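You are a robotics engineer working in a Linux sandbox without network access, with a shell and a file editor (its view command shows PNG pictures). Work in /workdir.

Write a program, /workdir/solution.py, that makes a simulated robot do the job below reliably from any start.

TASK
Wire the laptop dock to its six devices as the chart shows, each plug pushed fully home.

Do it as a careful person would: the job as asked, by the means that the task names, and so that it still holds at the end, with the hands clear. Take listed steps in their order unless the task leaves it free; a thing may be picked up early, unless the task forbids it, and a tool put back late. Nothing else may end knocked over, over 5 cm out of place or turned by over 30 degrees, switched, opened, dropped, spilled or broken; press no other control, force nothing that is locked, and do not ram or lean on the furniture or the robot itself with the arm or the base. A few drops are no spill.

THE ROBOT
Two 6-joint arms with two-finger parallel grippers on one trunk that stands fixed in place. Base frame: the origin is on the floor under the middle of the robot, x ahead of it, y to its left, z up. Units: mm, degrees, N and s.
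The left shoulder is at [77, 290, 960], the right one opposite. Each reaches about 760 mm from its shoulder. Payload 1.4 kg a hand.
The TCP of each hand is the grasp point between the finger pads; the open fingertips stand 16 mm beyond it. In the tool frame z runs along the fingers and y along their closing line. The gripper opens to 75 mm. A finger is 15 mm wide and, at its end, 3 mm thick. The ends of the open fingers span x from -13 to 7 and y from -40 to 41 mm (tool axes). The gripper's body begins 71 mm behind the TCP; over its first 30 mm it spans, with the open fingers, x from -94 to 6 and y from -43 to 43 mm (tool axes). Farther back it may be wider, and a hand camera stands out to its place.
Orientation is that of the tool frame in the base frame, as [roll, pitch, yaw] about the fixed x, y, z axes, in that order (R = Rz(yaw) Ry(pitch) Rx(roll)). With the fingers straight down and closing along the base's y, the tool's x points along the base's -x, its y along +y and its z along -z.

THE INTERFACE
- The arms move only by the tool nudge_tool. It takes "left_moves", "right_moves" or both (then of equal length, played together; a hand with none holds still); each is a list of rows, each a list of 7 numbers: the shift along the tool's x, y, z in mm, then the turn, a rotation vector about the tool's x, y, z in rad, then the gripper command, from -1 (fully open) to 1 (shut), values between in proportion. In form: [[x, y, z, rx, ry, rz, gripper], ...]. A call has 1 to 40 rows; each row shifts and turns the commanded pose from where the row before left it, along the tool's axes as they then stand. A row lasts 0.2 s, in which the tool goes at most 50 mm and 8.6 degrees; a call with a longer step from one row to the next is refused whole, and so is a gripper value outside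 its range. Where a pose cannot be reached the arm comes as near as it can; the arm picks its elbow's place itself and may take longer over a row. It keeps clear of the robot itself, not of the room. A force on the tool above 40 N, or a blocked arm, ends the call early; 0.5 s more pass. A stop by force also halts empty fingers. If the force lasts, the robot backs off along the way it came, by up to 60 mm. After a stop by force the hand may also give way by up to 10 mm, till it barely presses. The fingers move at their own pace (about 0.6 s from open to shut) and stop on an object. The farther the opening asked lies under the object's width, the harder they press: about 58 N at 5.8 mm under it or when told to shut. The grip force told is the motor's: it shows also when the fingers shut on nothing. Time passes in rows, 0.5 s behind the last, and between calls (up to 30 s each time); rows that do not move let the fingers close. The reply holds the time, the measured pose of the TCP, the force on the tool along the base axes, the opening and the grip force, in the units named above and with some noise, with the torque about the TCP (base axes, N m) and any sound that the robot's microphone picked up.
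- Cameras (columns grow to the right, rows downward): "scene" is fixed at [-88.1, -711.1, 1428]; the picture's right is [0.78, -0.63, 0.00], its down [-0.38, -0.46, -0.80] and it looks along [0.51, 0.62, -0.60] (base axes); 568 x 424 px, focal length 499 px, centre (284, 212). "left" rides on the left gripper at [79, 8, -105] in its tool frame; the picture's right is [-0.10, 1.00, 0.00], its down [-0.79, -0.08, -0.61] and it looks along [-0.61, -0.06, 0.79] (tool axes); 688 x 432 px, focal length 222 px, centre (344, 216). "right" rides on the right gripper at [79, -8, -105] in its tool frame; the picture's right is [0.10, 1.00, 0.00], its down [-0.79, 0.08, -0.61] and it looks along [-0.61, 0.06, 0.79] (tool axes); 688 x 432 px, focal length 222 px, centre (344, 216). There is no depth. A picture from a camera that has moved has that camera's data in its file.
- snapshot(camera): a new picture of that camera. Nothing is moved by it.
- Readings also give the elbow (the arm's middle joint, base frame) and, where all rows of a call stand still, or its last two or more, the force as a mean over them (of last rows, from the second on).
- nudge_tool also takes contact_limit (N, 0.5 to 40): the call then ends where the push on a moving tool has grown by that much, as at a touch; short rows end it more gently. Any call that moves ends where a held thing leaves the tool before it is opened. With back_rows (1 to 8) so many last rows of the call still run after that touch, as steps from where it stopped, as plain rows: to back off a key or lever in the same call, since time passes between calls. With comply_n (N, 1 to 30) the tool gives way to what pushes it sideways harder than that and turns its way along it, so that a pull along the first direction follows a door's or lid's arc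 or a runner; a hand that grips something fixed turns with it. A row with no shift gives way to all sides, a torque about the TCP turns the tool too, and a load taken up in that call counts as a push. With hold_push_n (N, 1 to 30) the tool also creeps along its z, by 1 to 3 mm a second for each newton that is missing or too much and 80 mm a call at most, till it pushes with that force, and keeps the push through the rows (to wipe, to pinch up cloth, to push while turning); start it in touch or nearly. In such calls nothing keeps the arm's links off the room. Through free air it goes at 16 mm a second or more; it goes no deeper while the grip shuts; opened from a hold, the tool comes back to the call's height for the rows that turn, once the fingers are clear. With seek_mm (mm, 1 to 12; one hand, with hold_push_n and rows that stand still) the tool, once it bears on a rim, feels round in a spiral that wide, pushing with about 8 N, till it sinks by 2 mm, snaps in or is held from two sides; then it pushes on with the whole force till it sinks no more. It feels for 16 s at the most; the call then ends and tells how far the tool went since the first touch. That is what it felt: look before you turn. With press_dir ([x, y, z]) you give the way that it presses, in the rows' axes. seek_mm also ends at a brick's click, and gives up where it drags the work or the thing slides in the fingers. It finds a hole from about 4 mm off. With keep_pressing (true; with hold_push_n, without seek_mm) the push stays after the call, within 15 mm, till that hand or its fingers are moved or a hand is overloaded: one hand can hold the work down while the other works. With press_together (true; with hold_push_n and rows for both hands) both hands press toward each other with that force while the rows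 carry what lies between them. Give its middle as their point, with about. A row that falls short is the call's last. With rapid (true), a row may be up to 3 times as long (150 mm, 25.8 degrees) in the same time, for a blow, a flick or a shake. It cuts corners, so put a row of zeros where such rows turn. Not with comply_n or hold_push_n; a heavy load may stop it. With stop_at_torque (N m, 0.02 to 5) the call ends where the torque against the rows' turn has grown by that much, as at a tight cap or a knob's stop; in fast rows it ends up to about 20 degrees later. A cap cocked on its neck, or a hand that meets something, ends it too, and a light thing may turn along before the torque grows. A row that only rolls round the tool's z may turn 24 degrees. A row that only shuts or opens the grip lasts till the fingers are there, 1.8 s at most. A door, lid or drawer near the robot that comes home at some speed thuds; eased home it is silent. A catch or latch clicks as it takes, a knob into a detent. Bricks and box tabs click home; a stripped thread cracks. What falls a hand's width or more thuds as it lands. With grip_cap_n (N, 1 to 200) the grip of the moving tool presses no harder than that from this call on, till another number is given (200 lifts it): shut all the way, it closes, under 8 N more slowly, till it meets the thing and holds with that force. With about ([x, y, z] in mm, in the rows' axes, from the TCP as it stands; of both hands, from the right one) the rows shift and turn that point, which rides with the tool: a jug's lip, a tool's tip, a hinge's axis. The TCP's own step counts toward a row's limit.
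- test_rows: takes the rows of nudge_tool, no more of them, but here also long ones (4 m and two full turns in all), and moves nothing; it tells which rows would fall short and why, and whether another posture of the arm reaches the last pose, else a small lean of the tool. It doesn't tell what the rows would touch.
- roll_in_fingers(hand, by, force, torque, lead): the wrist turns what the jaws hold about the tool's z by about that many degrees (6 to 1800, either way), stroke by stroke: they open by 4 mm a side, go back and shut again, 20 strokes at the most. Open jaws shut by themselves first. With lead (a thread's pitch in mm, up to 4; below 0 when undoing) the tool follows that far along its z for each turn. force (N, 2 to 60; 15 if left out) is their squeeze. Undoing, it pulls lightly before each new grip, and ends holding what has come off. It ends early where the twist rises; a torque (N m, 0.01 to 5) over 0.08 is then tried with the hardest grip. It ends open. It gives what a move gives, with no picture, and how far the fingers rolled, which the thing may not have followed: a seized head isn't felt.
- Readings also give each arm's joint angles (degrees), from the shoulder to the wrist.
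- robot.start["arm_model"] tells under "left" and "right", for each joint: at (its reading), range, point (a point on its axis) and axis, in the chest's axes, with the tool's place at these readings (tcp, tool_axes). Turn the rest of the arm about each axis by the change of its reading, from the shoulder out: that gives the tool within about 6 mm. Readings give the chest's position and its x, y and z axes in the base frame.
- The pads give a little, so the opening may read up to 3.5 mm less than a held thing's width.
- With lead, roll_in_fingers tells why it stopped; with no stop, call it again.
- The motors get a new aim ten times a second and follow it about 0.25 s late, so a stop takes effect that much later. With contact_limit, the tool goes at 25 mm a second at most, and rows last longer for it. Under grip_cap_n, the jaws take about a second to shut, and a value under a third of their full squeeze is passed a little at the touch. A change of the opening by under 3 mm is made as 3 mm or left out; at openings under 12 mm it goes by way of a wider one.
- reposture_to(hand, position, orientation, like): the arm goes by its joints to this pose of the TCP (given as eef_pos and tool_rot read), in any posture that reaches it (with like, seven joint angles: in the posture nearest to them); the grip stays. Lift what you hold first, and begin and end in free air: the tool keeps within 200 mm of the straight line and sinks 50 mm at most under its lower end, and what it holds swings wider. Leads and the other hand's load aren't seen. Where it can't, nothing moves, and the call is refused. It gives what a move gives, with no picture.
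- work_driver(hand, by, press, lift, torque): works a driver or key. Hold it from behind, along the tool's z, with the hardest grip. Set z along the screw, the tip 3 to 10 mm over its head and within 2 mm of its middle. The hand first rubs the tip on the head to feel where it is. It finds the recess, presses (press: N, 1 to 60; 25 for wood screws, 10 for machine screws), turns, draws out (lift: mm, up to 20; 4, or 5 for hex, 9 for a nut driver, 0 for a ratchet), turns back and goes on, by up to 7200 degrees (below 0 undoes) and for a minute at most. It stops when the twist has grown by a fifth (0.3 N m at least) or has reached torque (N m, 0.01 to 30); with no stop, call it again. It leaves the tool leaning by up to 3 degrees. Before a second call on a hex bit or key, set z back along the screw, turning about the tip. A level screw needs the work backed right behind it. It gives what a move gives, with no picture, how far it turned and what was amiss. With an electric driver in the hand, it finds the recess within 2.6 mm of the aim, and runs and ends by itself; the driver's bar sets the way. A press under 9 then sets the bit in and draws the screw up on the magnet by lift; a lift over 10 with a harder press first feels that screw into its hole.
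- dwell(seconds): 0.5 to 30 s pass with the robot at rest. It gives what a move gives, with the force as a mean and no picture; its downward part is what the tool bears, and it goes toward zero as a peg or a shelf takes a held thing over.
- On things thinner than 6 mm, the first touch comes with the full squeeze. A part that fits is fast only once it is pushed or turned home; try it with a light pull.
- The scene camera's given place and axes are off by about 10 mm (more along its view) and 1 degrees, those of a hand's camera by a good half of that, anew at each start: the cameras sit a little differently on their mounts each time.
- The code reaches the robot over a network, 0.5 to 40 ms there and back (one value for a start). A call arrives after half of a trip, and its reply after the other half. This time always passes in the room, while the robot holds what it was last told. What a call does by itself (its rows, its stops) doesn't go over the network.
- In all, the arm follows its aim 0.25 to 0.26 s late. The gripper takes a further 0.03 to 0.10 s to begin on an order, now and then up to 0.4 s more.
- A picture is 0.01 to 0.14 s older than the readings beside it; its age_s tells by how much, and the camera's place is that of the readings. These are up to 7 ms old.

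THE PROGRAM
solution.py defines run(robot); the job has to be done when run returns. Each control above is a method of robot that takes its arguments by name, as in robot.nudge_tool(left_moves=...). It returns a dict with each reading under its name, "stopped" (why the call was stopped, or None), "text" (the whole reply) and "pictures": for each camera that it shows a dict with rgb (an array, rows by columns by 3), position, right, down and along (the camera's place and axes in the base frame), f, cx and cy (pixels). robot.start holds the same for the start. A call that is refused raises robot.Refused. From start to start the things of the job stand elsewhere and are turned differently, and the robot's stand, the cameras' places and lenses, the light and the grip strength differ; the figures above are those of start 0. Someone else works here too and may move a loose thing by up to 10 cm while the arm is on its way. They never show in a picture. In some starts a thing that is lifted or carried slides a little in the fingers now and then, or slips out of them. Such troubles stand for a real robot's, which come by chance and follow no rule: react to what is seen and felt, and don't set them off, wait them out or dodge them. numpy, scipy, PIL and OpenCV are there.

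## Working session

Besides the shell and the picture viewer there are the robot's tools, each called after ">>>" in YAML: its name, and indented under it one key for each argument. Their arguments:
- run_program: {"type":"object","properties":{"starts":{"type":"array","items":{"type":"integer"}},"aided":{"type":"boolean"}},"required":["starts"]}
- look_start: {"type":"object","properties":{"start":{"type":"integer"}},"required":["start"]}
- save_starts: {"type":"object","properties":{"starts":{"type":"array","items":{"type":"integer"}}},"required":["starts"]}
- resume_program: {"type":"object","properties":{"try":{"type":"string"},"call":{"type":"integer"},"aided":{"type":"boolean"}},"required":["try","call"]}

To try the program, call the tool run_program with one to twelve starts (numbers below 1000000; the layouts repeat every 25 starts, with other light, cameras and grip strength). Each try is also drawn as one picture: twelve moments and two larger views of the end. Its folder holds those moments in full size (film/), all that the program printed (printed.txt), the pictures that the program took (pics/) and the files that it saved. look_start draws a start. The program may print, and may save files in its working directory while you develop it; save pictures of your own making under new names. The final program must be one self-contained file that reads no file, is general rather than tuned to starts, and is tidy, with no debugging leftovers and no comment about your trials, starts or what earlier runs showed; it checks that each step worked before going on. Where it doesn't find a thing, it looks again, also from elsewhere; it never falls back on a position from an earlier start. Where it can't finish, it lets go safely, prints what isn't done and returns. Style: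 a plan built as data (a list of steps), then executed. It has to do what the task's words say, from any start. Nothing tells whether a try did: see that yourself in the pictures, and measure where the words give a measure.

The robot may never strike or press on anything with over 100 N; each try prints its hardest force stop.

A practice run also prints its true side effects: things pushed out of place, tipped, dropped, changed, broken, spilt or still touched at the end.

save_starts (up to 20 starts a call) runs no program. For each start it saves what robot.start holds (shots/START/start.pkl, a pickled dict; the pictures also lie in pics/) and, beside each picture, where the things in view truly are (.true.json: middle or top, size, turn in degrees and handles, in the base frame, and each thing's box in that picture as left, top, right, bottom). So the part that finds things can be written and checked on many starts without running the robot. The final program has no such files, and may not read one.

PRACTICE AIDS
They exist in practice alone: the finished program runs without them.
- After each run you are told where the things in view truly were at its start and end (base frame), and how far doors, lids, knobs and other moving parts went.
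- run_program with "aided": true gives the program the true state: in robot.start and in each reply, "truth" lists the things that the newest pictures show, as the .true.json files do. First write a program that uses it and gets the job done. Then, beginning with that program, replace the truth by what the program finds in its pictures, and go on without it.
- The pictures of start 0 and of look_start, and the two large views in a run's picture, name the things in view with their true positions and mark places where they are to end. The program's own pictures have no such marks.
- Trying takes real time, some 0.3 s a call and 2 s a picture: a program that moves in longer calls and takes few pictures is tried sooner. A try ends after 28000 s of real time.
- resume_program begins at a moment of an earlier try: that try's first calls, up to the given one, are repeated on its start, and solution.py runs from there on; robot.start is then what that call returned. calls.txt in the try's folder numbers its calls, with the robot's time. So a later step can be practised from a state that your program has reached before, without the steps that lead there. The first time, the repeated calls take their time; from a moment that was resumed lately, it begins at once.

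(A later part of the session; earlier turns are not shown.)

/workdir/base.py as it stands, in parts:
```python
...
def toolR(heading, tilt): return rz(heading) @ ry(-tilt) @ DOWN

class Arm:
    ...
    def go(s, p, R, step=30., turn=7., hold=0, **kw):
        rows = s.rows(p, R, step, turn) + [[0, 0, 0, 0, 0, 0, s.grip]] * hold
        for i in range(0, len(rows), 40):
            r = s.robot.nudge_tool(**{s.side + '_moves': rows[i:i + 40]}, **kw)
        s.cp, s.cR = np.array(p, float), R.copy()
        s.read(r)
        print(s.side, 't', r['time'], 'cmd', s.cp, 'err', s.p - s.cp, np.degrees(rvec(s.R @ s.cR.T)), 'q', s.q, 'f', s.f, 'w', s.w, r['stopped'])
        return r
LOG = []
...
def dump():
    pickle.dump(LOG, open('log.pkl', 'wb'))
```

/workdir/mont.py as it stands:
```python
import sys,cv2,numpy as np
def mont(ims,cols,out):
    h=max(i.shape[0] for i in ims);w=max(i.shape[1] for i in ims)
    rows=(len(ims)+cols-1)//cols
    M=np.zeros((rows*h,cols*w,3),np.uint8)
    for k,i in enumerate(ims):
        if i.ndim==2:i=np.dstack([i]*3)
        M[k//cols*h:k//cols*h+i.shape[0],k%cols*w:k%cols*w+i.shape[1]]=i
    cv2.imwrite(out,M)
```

>>> run_program:
  starts: [0]
  aided: true

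```text
start 0: the program ran to its end; ended at 35 s after 41 calls; force stops 0; side effects: none; picture: runs/003_start0/film.png
truly, at the start (base frame, mm): black lead middle [385.0, 78.0, 743.0]; black plug middle [402.0, 264.0, 745.0], turned -5.0 degrees; black plug middle [367.0, -107.0, 745.0], turned 175.0 degrees; yellow lead middle [457.0, -241.0, 744.0]; yellow plug middle [511.0, -61.0, 746.0], turned -17.0 degrees; yellow plug middle [403.0, -422.0, 746.0], turned 164.0 degrees; blue lead middle [471.0, 129.0, 743.0]; blue plug middle [477.0, 316.0, 744.0], turned -2.0 degrees; blue plug middle [464.0, -58.0, 744.0], turned 178.0 degrees; white lead middle [498.0, -359.0, 743.0]; white plug middle [528.0, -175.0, 744.0], turned -9.0 degrees; white plug middle [469.0, -544.0, 744.0], turned 171.0 degrees; red lead middle [464.0, 212.0, 747.0]; red plug middle [499.0, 394.0, 745.0], turned -9.0 degrees; red plug middle [440.0, 27.0, 745.0], turned 171.0 degrees; green lead middle [436.0, -305.0, 743.0]
truly, at the end (base frame, mm): black lead middle [385.0, 78.0, 743.0]; black plug middle [367.0, -107.0, 745.0], turned 175.0 degrees; yellow lead middle [457.0, -241.0, 744.0]; yellow plug middle [511.0, -61.0, 746.0], turned -17.0 degrees; yellow plug middle [403.0, -422.0, 746.0], turned 164.0 degrees; blue lead middle [471.0, 129.0, 743.0]; blue plug middle [464.0, -58.0, 744.0], turned 178.0 degrees; white lead middle [498.0, -359.0, 743.0]; white plug middle [528.0, -175.0, 744.0], turned -9.0 degrees; white plug middle [469.0, -544.0, 744.0], turned 171.0 degrees; red lead middle [464.0, 212.0, 747.0]; red plug middle [440.0, 27.0, 745.0], turned 171.0 degrees; green lead middle [436.0, -305.0, 743.0]; green plug middle [408.0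, -118.0, 745.0], turned 8.0 degrees; green plug middle [461.0, -492.0, 745.0], turned -175.0 degrees; wiring chart middle [818.0, -28.0, 873.0], turned -98.0 degrees
  -0.06] q [ 39.3  63.1   0.   48.1  49.5 105.1  36.6] f [ 2.7 -1.8  0.1] w 75.1 None
left t 18.1 cmd [500. -34. 811.] err [-3.1 -0.3 -7. ] [ 0.27  1.   -0.08] q [ 39.3  63.1   0.   48.8  49.2 105.1  36.6] f [ 3.4 -2.   0.1] w 75.1 None
left t 18.8 cmd [500. -34. 812.] err [-3.1 -0.4 -7.9] [ 0.27  1.   -0.08] q [ 39.3  63.1   0.   48.8  49.3 105.1  36.6] f [ 2.  -2.   0.1] w 75.1 None
left t 19.5 cmd [500. -34. 813.] err [-3.1 -0.4 -8.8] [ 0.27  1.   -0.08] q [ 39.3  63.1   0.   48.8  49.3 105.1  36.6] f [ 1.8 -1.1 -0.8] w 75.1 None
left t 20.2 cmd [500. -34. 814.] err [-3.1 -0.3 -9.8] [ 0.27  1.   -0.08] q [ 39.3  63.1   0.   48.8  49.3 105.1  36.6] f [ 0.3  0.8 -0.7] w 75.1 None
left t 20.9 cmd [500. -34. 815.] err [ -3.1  -0.2 -10.6] [ 0.27  1.   -0.08] q [ 39.3  63.    0.   48.8  49.3 105.1  36.6] f [ 0.9 -0.3 -0.8] w 75.1 None
left t 21.6 cmd [500. -34. 816.] err [ -4.1   0.4 -12.1] [ 0.46  1.2  -0.09] q [ 39.3  63.1   0.   48.8  49.6 105.1  36.6] f [-2.2  2.3 -0.7] w 75.1 None
left t 22.3 cmd [500. -34. 815.] err [ -4.3   0.9 -11. ] [ 0.55  1.3  -0.05] q [ 39.3  63.    0.   48.7  49.7 105.1  36.6] f [-0.7 -0.7 -0.4] w 75.1 None
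left t 23.0 cmd [500. -34. 814.] err [-4.3  0.9 -9.9] [ 0.55  1.3  -0.05] q [ 39.3  63.    0.   48.7  49.7 105.1  36.6] f [ 1.3 -0.3 -1. ] w 75.1 None
left t 23.7 cmd [500. -34. 813.] err [-3.8  0.5 -8.8] [ 0.46  1.1  -0.09] q [ 39.3  63.    0.   48.9  49.5 105.1  36.6] f [ 4.2 -4.2 -0.2] w 75.1 None
left t 24.4 cmd [500. -34. 812.] err [-3.8  0.6 -8. ] [ 0.46  1.1  -0.09] q [ 39.3  63.    0.   48.9  49.5 105.1  36.6] f [ 2.2 -2.4 -1.1] w 75.1 None
left t 25.1 cmd [500. -34. 811.] err [-3.5  0.2 -6.8] [ 0.37  1.   -0.03] q [ 39.3  63.    0.   48.9  49.3 105.1  36.6] f [ 2.8 -2.2  0.3] w 75.1 None
left t 25.8 cmd [500. -34. 810.] err [-3.5  0.2 -5.9] [ 0.37  1.1  -0.03] q [ 39.3  63.    0.   48.9  49.3 105.1  36.6] f [ 0.7 -0.2  0.5] w 75.1 None
left t 28.7 cmd [380. 250. 930.] err [ 2.9  0.3 -3.3] [ 0.5 -0.2  0.4] q [ 7.9 22.3  0.  89.9 67.7 90.5  8.3] f [ 2.6 -0.6  0.7] w 75.1 None
right t 31.2 cmd [ 500. -360.  810.] err [-4.6  2.6  1.1] [-0.36  0.7  -0.17] q [ -7.9  33.5   0.  101.8  20.6  87.1  -7.2] f [-2.7  0.5  0.5] w 75.1 None
right t 33.0 cmd [ 500. -260.  810.] err [-0.3  0.6  2.2] [0.27 0.1  0.53] q [  5.5  33.4   0.  101.8  20.   91.8   4.6] f [-1.6 -0.7  0. ] w 75.1 None
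right t 34.7 cmd [ 500. -150.  810.] err [0.7 2.  2.1] [ 0.45 -0.3   0.51] q [20.2 38.2  0.  93.6 24.  97.9 18.1] f [-2.2 -1.4 -0.2] w 75.1 None
```

```bash
cd /workdir; ls runs runs/003_start0 runs/003_start0/*/; head -62 runs/003_start0/printed.txt | cut -c1-220; head runs/003_start0/calls.txt
```

```text
runs:
003_start0

runs/003_start0:
calls.txt
film
film.png
log.pkl
pics
printed.txt
solution.py

runs/003_start0/film/:
00_0s.png
01_6s.png
02_6s.png
03_11s.png
04_16s.png
05_22s.png
06_22s.png
07_29s.png
08_35s.png
09_35s.png
10_35s.png
11_35s.png

runs/003_start0/pics/:
000_left.json
000_left.png
000_right.json
000_right.png
000_scene.json
000_scene.png
003_left.json
003_left.png
004_right.json
004_right.png
007_left.json
007_left.png
009_left.json
009_left.png
011_left.json
011_left.png
014_left.json
014_left.png
041_right.json
041_right.png
043_right.json
043_right.png
046_right.json
046_right.png
047_scene.json
047_scene.png
/workdir/runs/003_start0 ['.link', 'solution.py', 'printed.txt', 'pics'] True
right t 1.9 cmd [ 330. -330.  950.] err [-0.5  1.3  3.1] [-0.1 -0.2 -0.3] q [ -5.2   9.4   0.  100.5  69.9  90.1  -4.9] f [-1.6  0.5  0.7] w 75.1 None
time: 1.9
left_eef_pos: [301.0, 140.4, 1018.4]
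left_tool_rot: [-179.4, -0.1, 179.7]
left_ft_force: [0.0, 0.4, -0.5]
left_wrist_torque: [0.0, 0.03, -0.01]
left_gripper_width: 75.1
left_grip_force: 0.1
left_joint angles: [29.0, 12.4, 0.0, 82.0, 85.3, 89.4, 28.7]
left_elbow: [126.9, 262.9, 1218.0]
right_eef_pos: [329.5, -328.7, 953.1]
right_tool_rot: [-179.9, 0.2, 179.7]
right_ft_force: [-1.6, 0.5, 0.7]
right_wrist_torque: [-0.04, 0.04, -0.08]
right_gripper_width: 75.1
right_grip_force: 0.0
right_joint angles: [-5.2, 9.4, 0.0, 100.5, 69.9, 90.1, -4.9]
right_elbow: [123.3, -306.1, 1220.1]
right joints allow a turn about the tool's z of: [130.0, -120.0]
chest position: [-0.0, -0.1, 959.9]
chest axes: [[1.0, 0.0, 0.0], [0.0, 1.0, 0.0], [0.0, 0.0, 1.0]] [] ['stopped', 'text', 'time', 'left_eef_pos', 'left_tool_rot', 'left_ft_force', 'left_wrist_torque', 'left_gripper_width', 'left_grip_force', 'left_joint a
left t 3.4 cmd [380. 200. 930.] err [-0.6 -2.3  6.5] [-0.5 -0.6 -0. ] q [15.6 23.1  0.  86.5 69.6 89.7 15.6] f [-0.3 -0.1  0.9] w 75.1 None
taken ['stopped', 'text', 'taken', 'truth', 'pictures']
left t 5.8 cmd [500. 280. 810.] err [ 4.2 -1.6  8.7] [ 0.09 -0.8   0.24] q [  3.1  32.7   0.  101.6  20.   91.6   3. ] f [0.6 0.  1.3] w 75.1 None
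left t 7.5 cmd [500. 170. 810.] err [ 0.7 -0.8  4.4] [-0.36 -0.3  -0.37] q [17.6 36.7  0.  95.7 23.3 96.9 15.8] f [-2.   1.  -0.2] w 75.1 None
left t 9.2 cmd [500.  60. 810.] err [0.8 0.  5.4] [-0.54 -0.1  -0.35] q [ 30.2  46.1   0.   78.5  33.  101.8  27.6] f [-2.1  1.8  0.7] w 75.1 None
left t 10.9 cmd [500. -40. 810.] err [ 1.  -0.6  4.6] [-0.63 -0.1  -0.3 ] q [ 39.5  63.2   0.   46.4  50.1 105.1  36.7] f [-4.6  4.9 -0.6] w 75.1 None
left t 11.7 cmd [500. -40. 810.] err [ 1.1 -0.5  4.9] [-0.63 -0.1  -0.3 ] q [ 39.5  63.2   0.   46.4  50.1 105.1  36.7] f [-3.2  3.3  0.4] w 75.1 None
left t 12.3 cmd [500. -40. 810.] err [ 1.1 -0.6  4.9] [-0.63 -0.1  -0.3 ] q [ 39.5  63.2   0.   46.4  50.1 105.1  36.7] f [-3.4  3.1  0. ] w 75.1 None
left t 13.1 cmd [500. -40. 810.] err [ 1.1 -0.6  4.9] [-0.63 -0.1  -0.3 ] q [ 39.5  63.2   0.   46.4  50.1 105.1  36.7] f [-3.   3.1  0.4] w 75.1 None
left t 13.8 cmd [500. -39. 810.] err [ 1.3 -1.4  5. ] [-0.63 -0.1  -0.3 ] q [ 39.5  63.2   0.   46.4  50.1 105.1  36.7] f [-0.7  0.5 -0.6] w 75.1 None
left t 14.5 cmd [500. -38. 810.] err [ 0.6 -1.8  3.6] [-0.45  0.   -0.21] q [ 39.5  63.1   0.   46.7  50.  105.1  36.7] f [ 1.3 -1.   0.6] w 75.1 None
left t 15.3 cmd [500. -37. 810.] err [ 0.1 -0.9  1.5] [-0.27  0.3  -0.13] q [ 39.4  63.1   0.   47.2  49.9 105.1  36.6] f [ 4.9 -3.6 -1.1] w 75.1 None
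left t 16.0 cmd [500. -36. 810.] err [-1.6 -0.6 -1.8] [ 0.   0.6 -0.1] q [ 39.4  63.1   0.   47.9  49.6 105.1  36.6] f [ 1.5 -2.6 -0.2] w 75.1 None
left t 16.7 cmd [500. -35. 810.] err [-1.5 -0.3 -3.1] [ 0.09  0.7  -0.06] q [ 39.3  63.1   0.   48.1  49.5 105.1  36.6] f [ 0.7 -0.6  0.3] w 75.1 None
left t 17.4 cmd [500. -34. 810.] err [-1.4 -1.3 -2.9] [ 0.09  0.7  -0.06] q [ 39.3  63.1   0.   48.1  49.5 105.1  36.6] f [ 2.7 -1.8  0.1] w 75.1 None
left t 18.1 cmd [500. -34. 811.] err [-3.1 -0.3 -7. ] [ 0.27  1.   -0.08] q [ 39.3  63.1   0.   48.8  49.2 105.1  36.6] f [ 3.4 -2.   0.1] w 75.1 None
left t 18.8 cmd [500. -34. 812.] err [-3.1 -0.4 -7.9] [ 0.27  1.   -0.08] q [ 39.3  63.1   0.   48.8  49.3 105.1  36.6] f [ 2.  -2.   0.1] w 75.1 None
left t 19.5 cmd [500. -34. 813.] err [-3.1 -0.4 -8.8] [ 0.27  1.   -0.08] q [ 39.3  63.1   0.   48.8  49.3 105.1  36.6] f [ 1.8 -1.1 -0.8] w 75.1 None
left t 20.2 cmd [500. -34. 814.] err [-3.1 -0.3 -9.8] [ 0.27  1.   -0.08] q [ 39.3  63.1   0.   48.8  49.3 105.1  36.6] f [ 0.3  0.8 -0.7] w 75.1 None
left t 20.9 cmd [500. -34. 815.] err [ -3.1  -0.2 -10.6] [ 0.27  1.   -0.08] q [ 39.3  63.    0.   48.8  49.3 105.1  36.6] f [ 0.9 -0.3 -0.8] w 75.1 None
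left t 21.6 cmd [500. -34. 816.] err [ -4.1   0.4 -12.1] [ 0.46  1.2  -0.09] q [ 39.3  63.1   0.   48.8  49.6 105.1  36.6] f [-2.2  2.3 -0.7] w 75.1 None
left t 22.3 cmd [500. -34. 815.] err [ -4.3   0.9 -11. ] [ 0.55  1.3  -0.05] q [ 39.3  63.    0.   48.7  49.7 105.1  36.6] f [-0.7 -0.7 -0.4] w 75.1 None
left t 23.0 cmd [500. -34. 814.] err [-4.3  0.9 -9.9] [ 0.55  1.3  -0.05] q [ 39.3  63.    0.   48.7  49.7 105.1  36.6] f [ 1.3 -0.3 -1. ] w 75.1 None
left t 23.7 cmd [500. -34. 813.] err [-3.8  0.5 -8.8] [ 0.46  1.1  -0.09] q [ 39.3  63.    0.   48.9  49.5 105.1  36.6] f [ 4.2 -4.2 -0.2] w 75.1 None
left t 24.4 cmd [500. -34. 812.] err [-3.8  0.6 -8. ] [ 0.46  1.1  -0.09] q [ 39.3  63.    0.   48.9  49.5 105.1  36.6] f [ 2.2 -2.4 -1.1] w 75.1 None
left t 25.1 cmd [500. -34. 811.] err [-3.5  0.2 -6.8] [ 0.37  1.   -0.03] q [ 39.3  63.    0.   48.9  49.3 105.1  36.6] f [ 2.8 -2.2  0.3] w 75.1 None
left t 25.8 cmd [500. -34. 810.] err [-3.5  0.2 -5.9] [ 0.37  1.1  -0.03] q [ 39.3  63.    0.   48.9  49.3 105.1  36.6] f [ 0.7 -0.2  0.5] w 75.1 None
left t 28.7 cmd [380. 250. 930.] err [ 2.9  0.3 -3.3] [ 0.5 -0.2  0.4] q [ 7.9 22.3  0.  89.9 67.7 90.5  8.3] f [ 2.6 -0.6  0.7] w 75.1 None
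right t 31.2 cmd [ 500. -360.  810.] err [-4.6  2.6  1.1] [-0.36  0.7  -0.17] q [ -7.9  33.5   0.  101.8  20.6  87.1  -7.2] f [-2.7  0.5  0.5] w 75.1 None
right t 33.0 cmd [ 500. -260.  810.] err [-0.3  0.6  2.2] [0.27 0.1  0.53] q [  5.5  33.4   0.  101.8  20.   91.8   4.6] f [-1.6 -0.7  0. ] w 75.1 None
right t 34.7 cmd [ 500. -150.  810.] err [0.7 2.  2.1] [ 0.45 -0.3   0.51] q [20.2 38.2  0.  93.6 24.  97.9 18.1] f [-2.2 -1.4 -0.2] w 75.1 None
1 1.9 s nudge_tool
2 3.4 s nudge_tool
3 3.5 s snapshot
4 3.5 s snapshot
5 5.8 s nudge_tool
6 5.8 s snapshot
7 7.5 s nudge_tool
8 7.5 s snapshot
9 9.2 s nudge_tool
10 9.2 s snapshot
```

View /workdir/runs/003_start0/film.png

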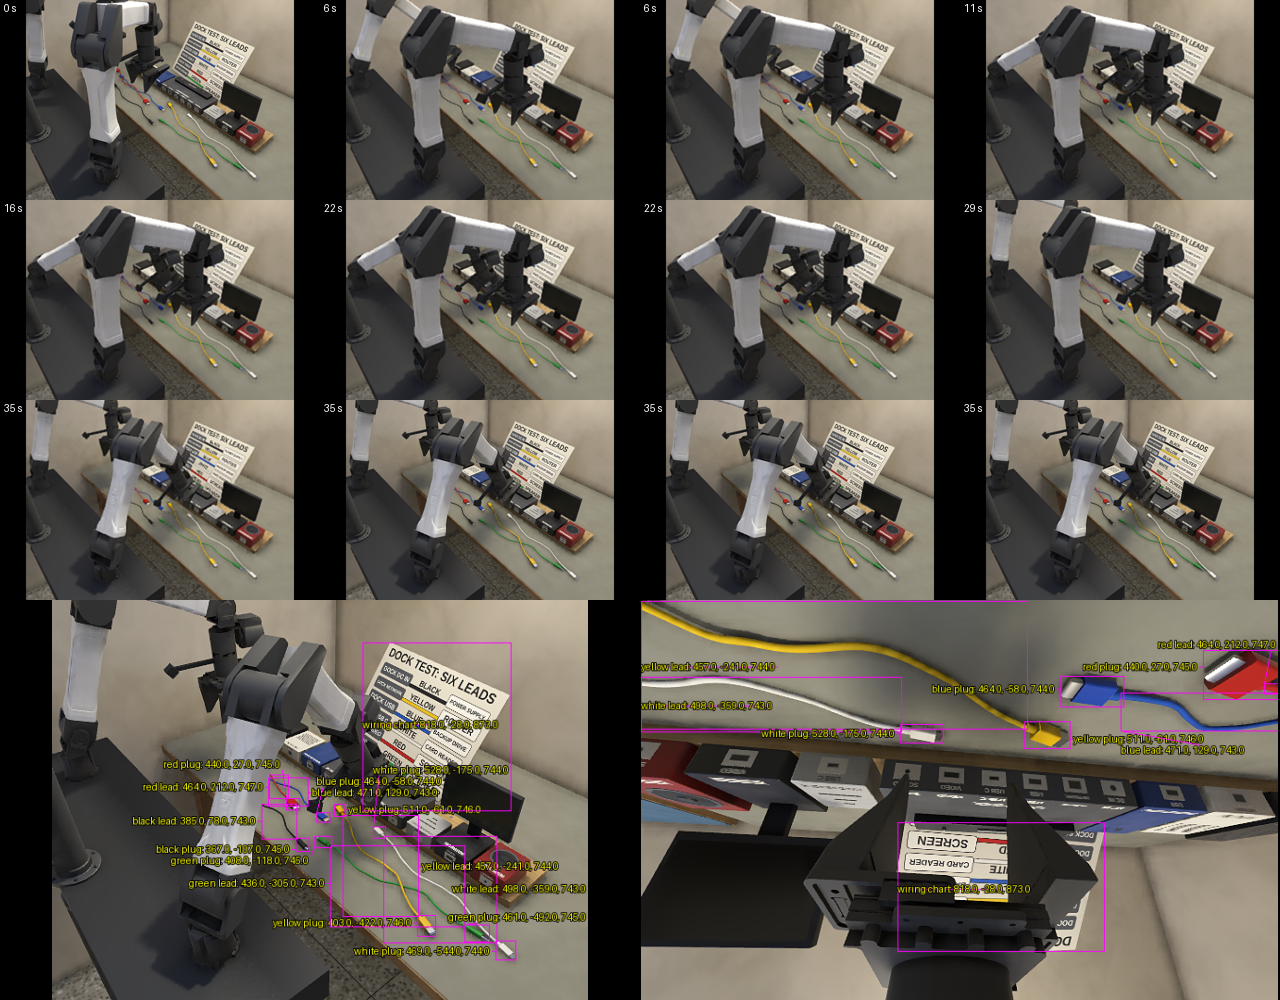

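```bash
cd /workdir; python3 -c "
from mont import *
import glob
fs=['003_left','004_right','007_left','009_left','011_left','014_left','041_right','043_right']
mont([cv2.resize(cv2.imread(f'runs/003_start0/pics/{f}.png')[::-1,::-1],None,fx=1.4,fy=1.4,interpolation=cv2.INTER_CUBIC) for f in fs[:6]],2,'v/a.png')
"
```

```text
(no output)
```

View /workdir/v/a.png

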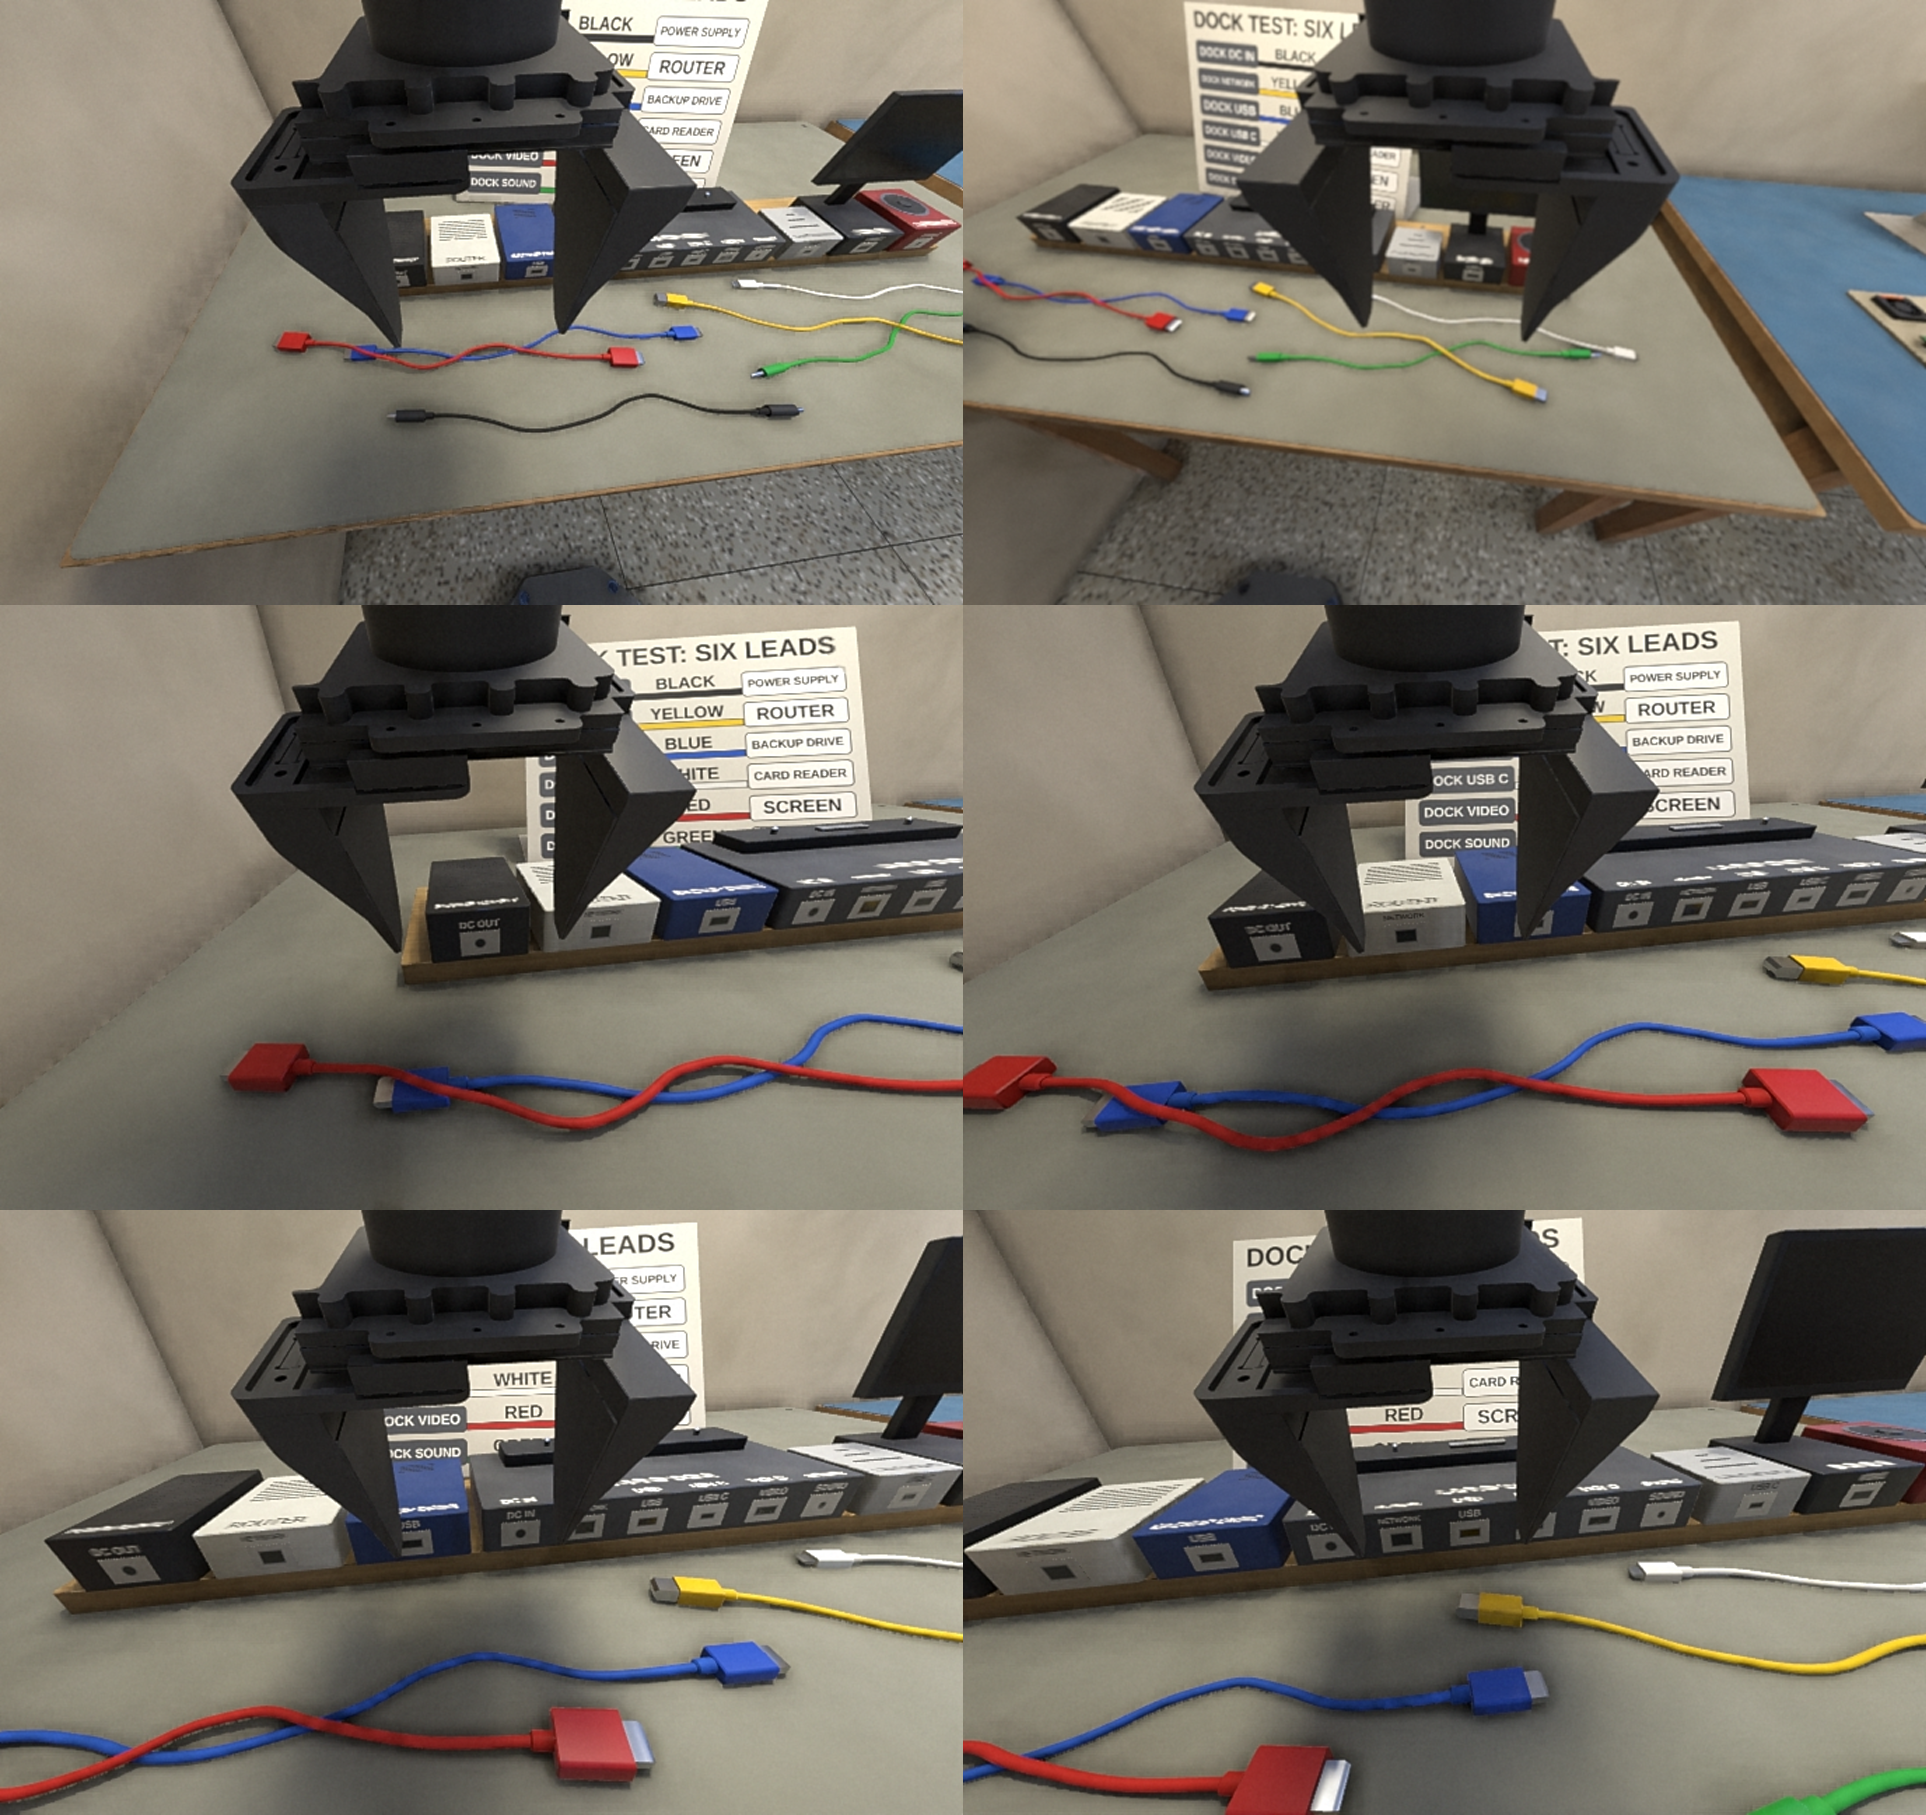

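```bash
cd /workdir; python3 -c "
from mont import *
def ld(f): return cv2.imread(f'runs/003_start0/pics/{f}.png')[::-1,::-1]
def z(i,k): return cv2.resize(i,None,fx=k,fy=k,interpolation=cv2.INTER_CUBIC)
mont([z(ld('014_left')[190:330,200:620],4.5),z(ld('007_left')[170:290,270:688],4.5),z(ld('041_right')[170:300,120:540],4.5)],1,'v/a.png')
"
```

```text
(no output)
```

View /workdir/v/a.png

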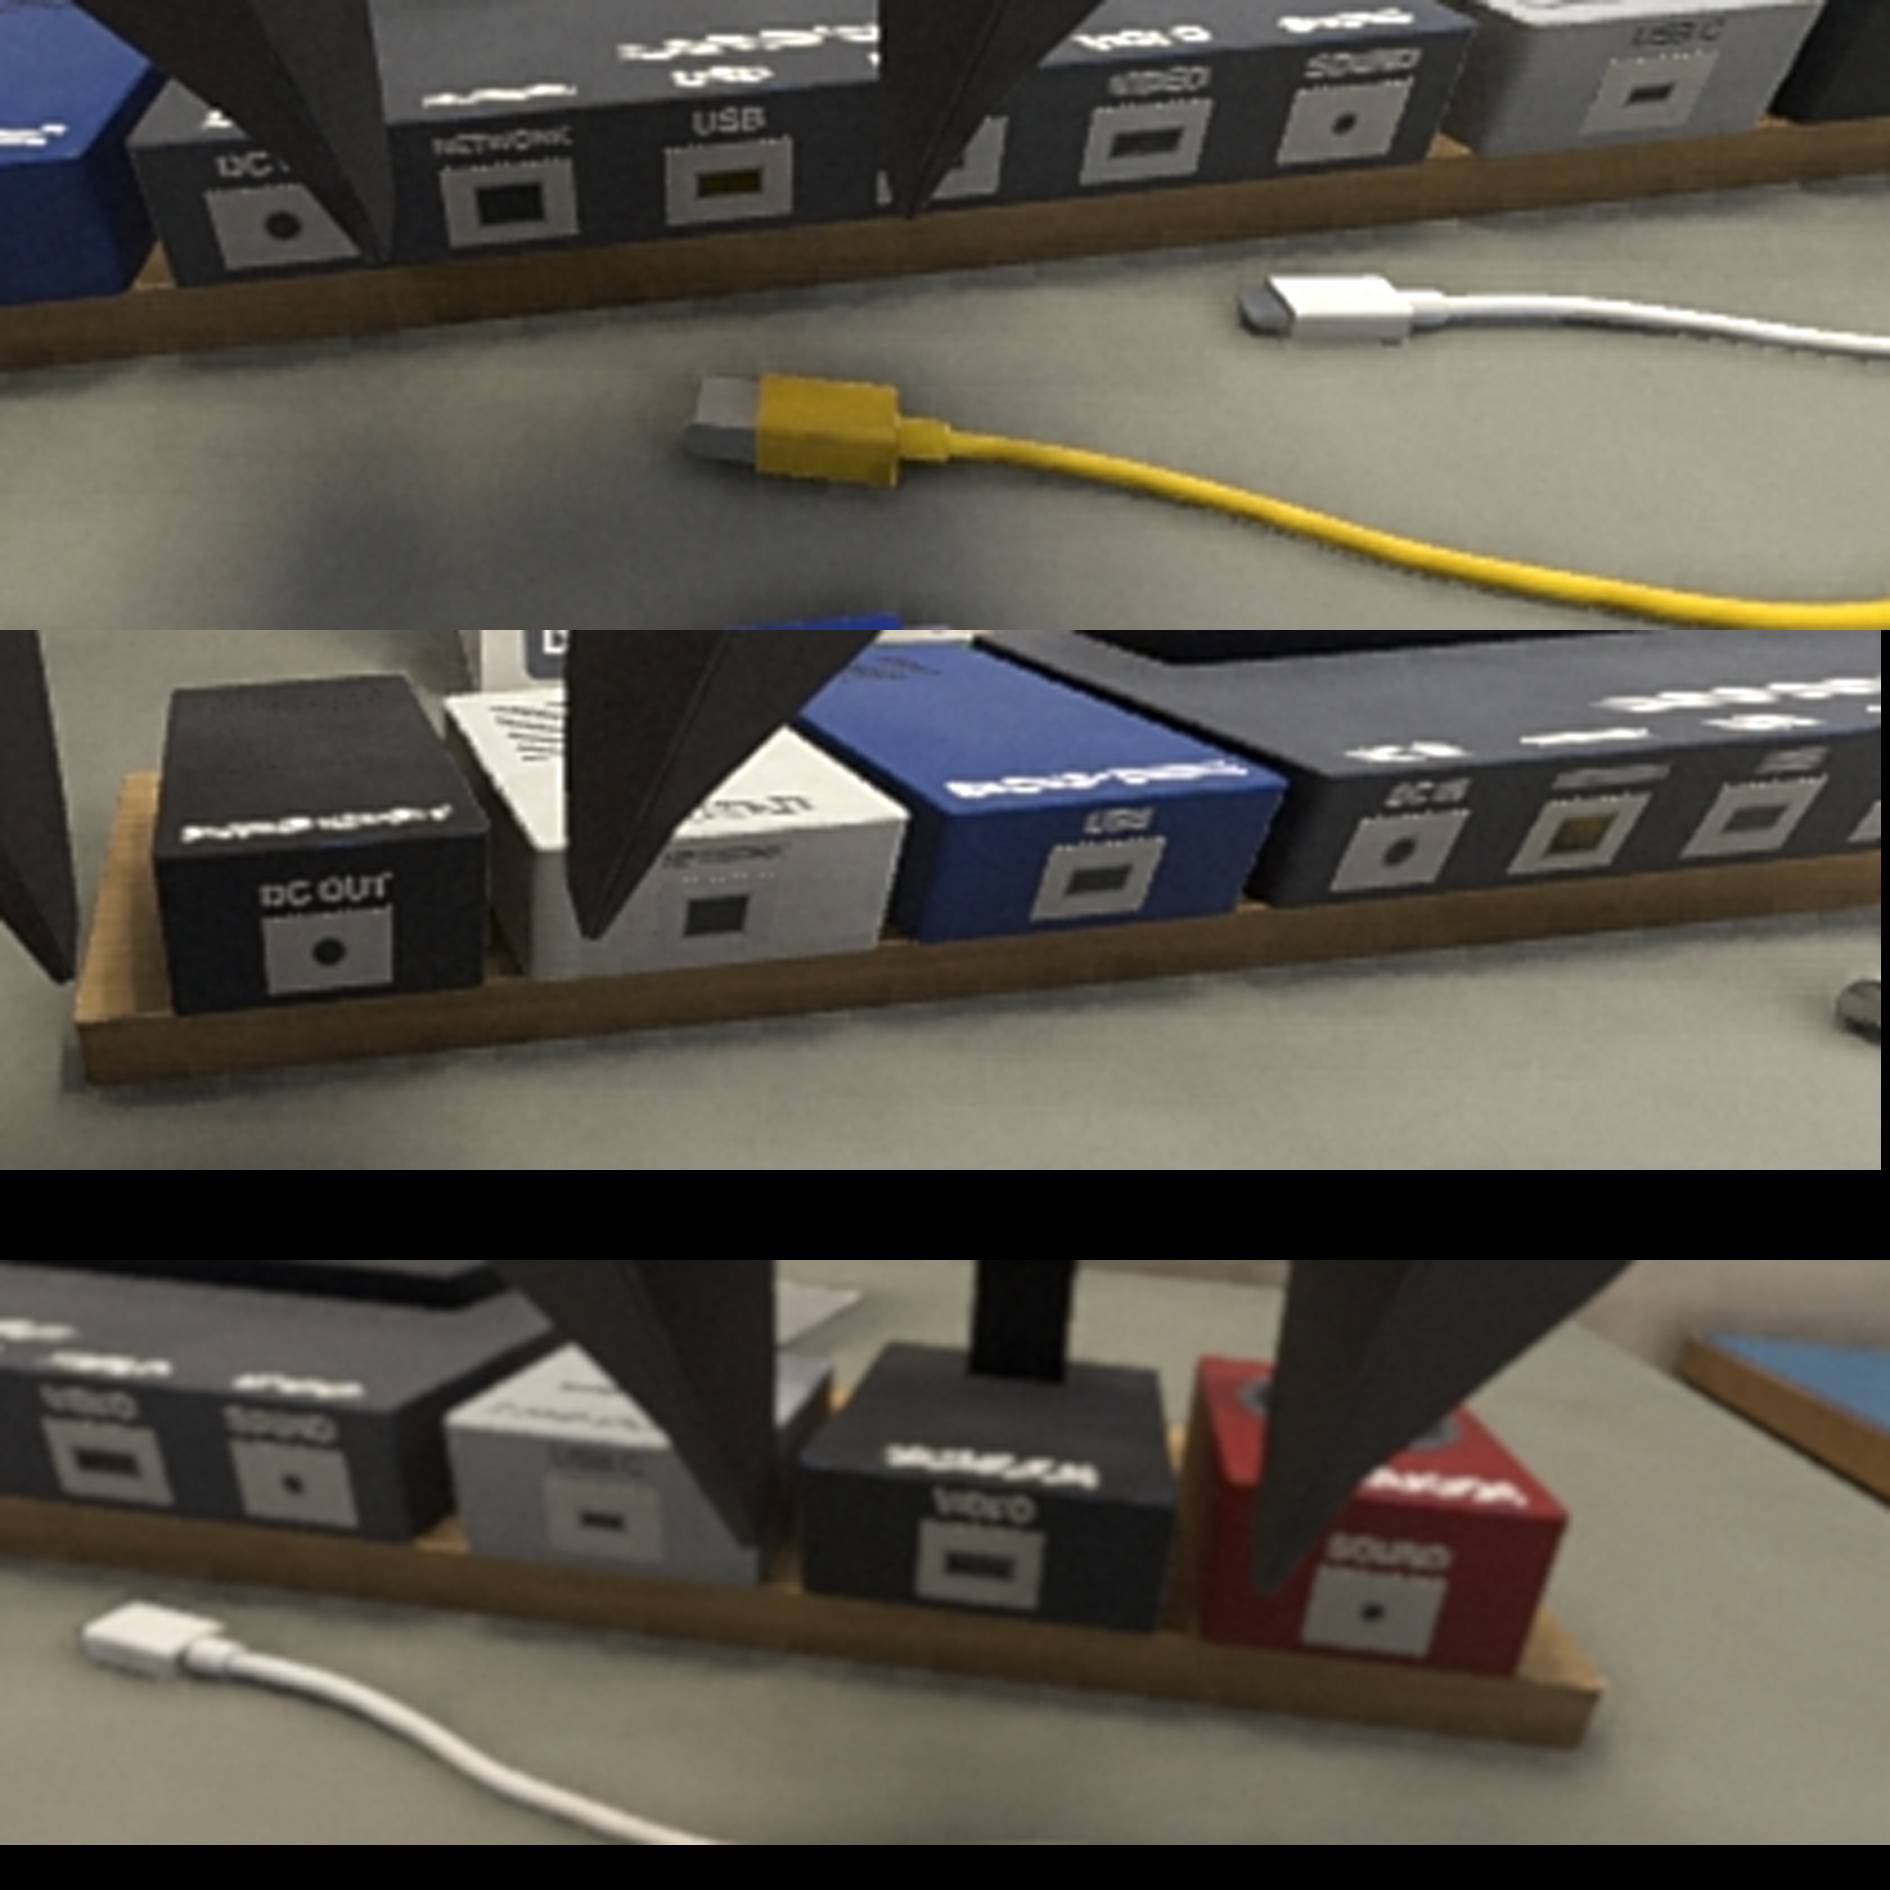

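```bash
cd /workdir; cat > e2.py <<'E'
def run(robot):
    L, R = Arm(robot, 'left'), Arm(robot, 'right')
    def s(A, tag=''):
        r = robot.snapshot(camera=A.side); LOG.append((tag, A.side, r, dict(A.r), A.cp.copy(), A.cR.copy()))
    LOG.append(('start', 'left', robot.start, robot.start, L.cp.copy(), L.cR.copy()))
    LOG.append(('start', 'right', robot.start, robot.start, R.cp.copy(), R.cR.copy()))
    R.go([330, -400, 950], toolR(0, 0))
    for p, h, t in [([450, 300, 880], 0, 20), ([540, 300, 850], 0, 30), ([560, 290, 815], -20, 30), ([550, 200, 830], -8, 35), ([550, 200, 830], 20, 25), ([540, 100, 830], -8, 35),
                    ([540, 100, 860], -40, 20), ([530, 0, 830], -8, 35), ([480, 50, 900], -10, 10), ([420, 100, 830], -80, 25), ([420, 300, 830], 60, 25), ([420, 200, 900], 0, 30)]:
        L.go(p, toolR(h, t), hold=2); s(L)
    L.go([330, 400, 950], toolR(0, 0))
    for p, h, t in [([400, -350, 880], 0, 20), ([470, -370, 830], -8, 35), ([470, -370, 815], 20, 30), ([480, -280, 830], -8, 35), ([480, -280, 830], -35, 25), ([500, -180, 830], -8, 35),
                    ([500, -150, 860], 30, 20), ([520, -80, 830], -8, 35), ([470, -50, 900], 0, 10), ([400, -100, 830], 80, 25), ([380, -400, 830], -70, 25), ([400, -200, 900], 0, 30)]:
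        R.go(p, toolR(h, t), hold=2); s(R)
    # side views of the left gripper
    R.go([400, -130, 900], toolR(0, 0))
    L.go([400, 40, 900], toolR(0, 0))
    R.go([400, -110, 950], toolR(85, 35), hold=2); s(R, 'side'); s(L, 'side')
    for g in (0, 0.6, 1):
        L.grip = g; L.go(L.cp, L.cR, hold=5); s(R, 'side'); s(L, 'side')
    dump()
E
cat base.py e2.py > solution.py
```

```text
(no output)
```

>>> run_program:
  starts: [0]
  aided: true

```text
start 0: the program ran to its end; ended at 76 s after 64 calls; force stops 0; side effects: none; picture: runs/004_start0/film.png
truly, at the start (base frame, mm): black lead middle [385.0, 78.0, 743.0]; black plug middle [402.0, 264.0, 745.0], turned -5.0 degrees; black plug middle [367.0, -107.0, 745.0], turned 175.0 degrees; yellow lead middle [457.0, -241.0, 744.0]; yellow plug middle [511.0, -61.0, 746.0], turned -17.0 degrees; yellow plug middle [403.0, -422.0, 746.0], turned 164.0 degrees; blue lead middle [471.0, 129.0, 743.0]; blue plug middle [477.0, 316.0, 744.0], turned -2.0 degrees; blue plug middle [464.0, -58.0, 744.0], turned 178.0 degrees; white lead middle [498.0, -359.0, 743.0]; white plug middle [528.0, -175.0, 744.0], turned -9.0 degrees; white plug middle [469.0, -544.0, 744.0], turned 171.0 degrees; red lead middle [464.0, 212.0, 747.0]; red plug middle [499.0, 394.0, 745.0], turned -9.0 degrees; red plug middle [440.0, 27.0, 745.0], turned 171.0 degrees; green lead middle [436.0, -305.0, 743.0]
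truly, at the end (base frame, mm): black lead middle [385.0, 78.0, 743.0]; black plug middle [402.0, 264.0, 745.0], turned -5.0 degrees; black plug middle [367.0, -107.0, 745.0], turned 175.0 degrees; yellow lead middle [457.0, -241.0, 744.0]; yellow plug middle [511.0, -61.0, 746.0], turned -17.0 degrees; yellow plug middle [403.0, -422.0, 746.0], turned 164.0 degrees; blue lead middle [471.0, 129.0, 743.0]; blue plug middle [477.0, 316.0, 744.0], turned -2.0 degrees; blue plug middle [464.0, -58.0, 744.0], turned 178.0 degrees; white lead middle [498.0, -359.0, 743.0]; white plug middle [528.0, -175.0, 744.0], turned -9.0 degrees; white plug middle [469.0, -544.0, 744.0], turned 171.0 degrees; red lead middle [464.0, 212.0, 747.0]; red plug middle [499.0, 394.0, 745.0], turned -9.0 degrees; red plug middle [440.0, 27.0, 745.0], turned 171.0 degrees; green lead middle [436.0, -305.0, 743.0]
. -370.  830.] err [-0.2  4.2  5.6] [ 0.   -0.61  0.96] q [ -9.5  19.9   0.  120.9   3.6  88.5  -2. ] f [0.1 0.5 1.1] w 75.1 None
right t 38.0 cmd [ 470. -370.  815.] err [0.5 0.8 1.9] [-0.32 -0.65 -0.4 ] q [-12.9  26.5   0.  113.1  13.7  74.6 -28.9] f [-1.9  0.6 -0.4] w 75.1 None
right t 39.9 cmd [ 480. -280.  830.] err [-1.  -0.4 -5.2] [0.2  0.88 0.46] q [  4.2  23.    0.  118.4   5.1  96.5   9.8] f [ 1.6 -0.2 -0.5] w 75.1 None
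right t 41.9 cmd [ 480. -280.  830.] err [-0.2 -0.3  2. ] [ 0.18 -0.37  0.37] q [  5.3  29.    0.  103.2  27.7 105.6  37.2] f [-1.3 -0.4  0. ] w 75.1 None
right t 43.8 cmd [ 500. -180.  830.] err [ 2.8 -1.7  6.8] [ 0.16 -0.63 -0.53] q [ 18.3  28.8   0.  106.3  12.2 105.   22.5] f [0.2 0.7 1.4] w 75.1 None
right t 45.9 cmd [ 500. -150.  860.] err [-0.6 -2.   3.3] [-0.08 -0.62 -0.74] q [ 18.4  36.8   0.   82.5  40.5  86.5 -10.3] f [-2.3 -0.4 -0.3] w 75.1 None
right t 48.0 cmd [520. -80. 830.] err [-2.3 -1.1  1.8] [0.31 0.46 0.47] q [ 29.4  40.9   0.   86.5  23.8 109.7  31.9] f [-1.2 -1.7  0.9] w 75.1 None
right t 49.7 cmd [470. -50. 900.] err [5.1 0.3 7. ] [ 0.58 -1.3  -0.39] q [30.3 52.4  0.  44.3 73.2 95.3 30.3] f [ 0.  -0.4  1.1] w 75.1 None
right t 53.0 cmd [ 400. -100.  830.] err [-2.2  0.3 -3. ] [-0.92  0.54 -0.23] q [ 27.4  26.9   0.  107.1  31.1  71.  -49.8] f [2.  0.7 1. ] w 75.1 None
right t 58.4 cmd [ 380. -400.  830.] err [ 0.2  3.1 -0.6] [ 0.16 -0.43  0.81] q [-12.6  15.4   0.  123.3  26.6 110.4  54. ] f [-2.   0.1  0.7] w 75.1 None
right t 61.5 cmd [ 400. -200.  900.] err [-0.8 -2.3 -2.7] [-0.52  0.2  -0.8 ] q [ 18.7   4.8   0.  121.   26.   99.9  16.8] f [-0.4 -1.5 -0.9] w 75.1 None
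right t 63.0 cmd [ 400. -130.  900.] err [-0.6 -4.3  1.2] [-0.2 -0.4  0.2] q [23.5 33.9  0.  78.5 67.4 90.4 23.3] f [-2.9 -1.7 -1.4] w 75.1 None
left t 66.2 cmd [400.  40. 900.] err [0.8 0.6 4.4] [-1.   0.  -0.1] q [33.7 45.9  0.  57.6 76.  89.1 33.6] f [-6.3  3.9 -1.6] w 75.1 None
right t 69.7 cmd [ 400. -110.  950.] err [ 1.1  1.  -4.3] [-0.9   0.08 -0.1 ] q [ 21.8  15.5   0.   96.3  51.1  60.  -58.6] f [ 0.9  1.  -0.3] w 75.1 None
left t 71.7 cmd [400.  40. 900.] err [1.8 0.4 4.3] [-0.4 -0.1 -0.3] q [33.9 46.5  0.  56.5 76.6 89.8 33.6] f [-2.9  2.5 -0.7] w 38.1 None
left t 73.6 cmd [400.  40. 900.] err [2.1 0.4 4.3] [-0.3 -0.2 -0.1] q [33.9 46.5  0.  56.6 76.6 89.9 33.7] f [-1.1  0.2 -0.7] w 15.0 None
left t 75.5 cmd [400.  40. 900.] err [2.3 0.7 4.2] [-0.4 -0.2 -0.1] q [33.8 46.5  0.  56.6 76.6 89.8 33.7] f [-1.   0.9 -0.9] w 0.0 None
```

```bash
cd /workdir; python3 -c "
from mont import *
import pickle
L=pickle.load(open('runs/004_start0/log.pkl','rb'))
ims=[e[2]['pictures'][e[1]]['rgb'][::-1,::-1,::-1] for e in L if e[0]=='side']
mont([cv2.resize(i,None,fx=1.4,fy=1.4,interpolation=cv2.INTER_CUBIC) for i in (ims[0],ims[4],ims[5],ims[7])],2,'v/a.png')
"
```

```text
(no output)
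```

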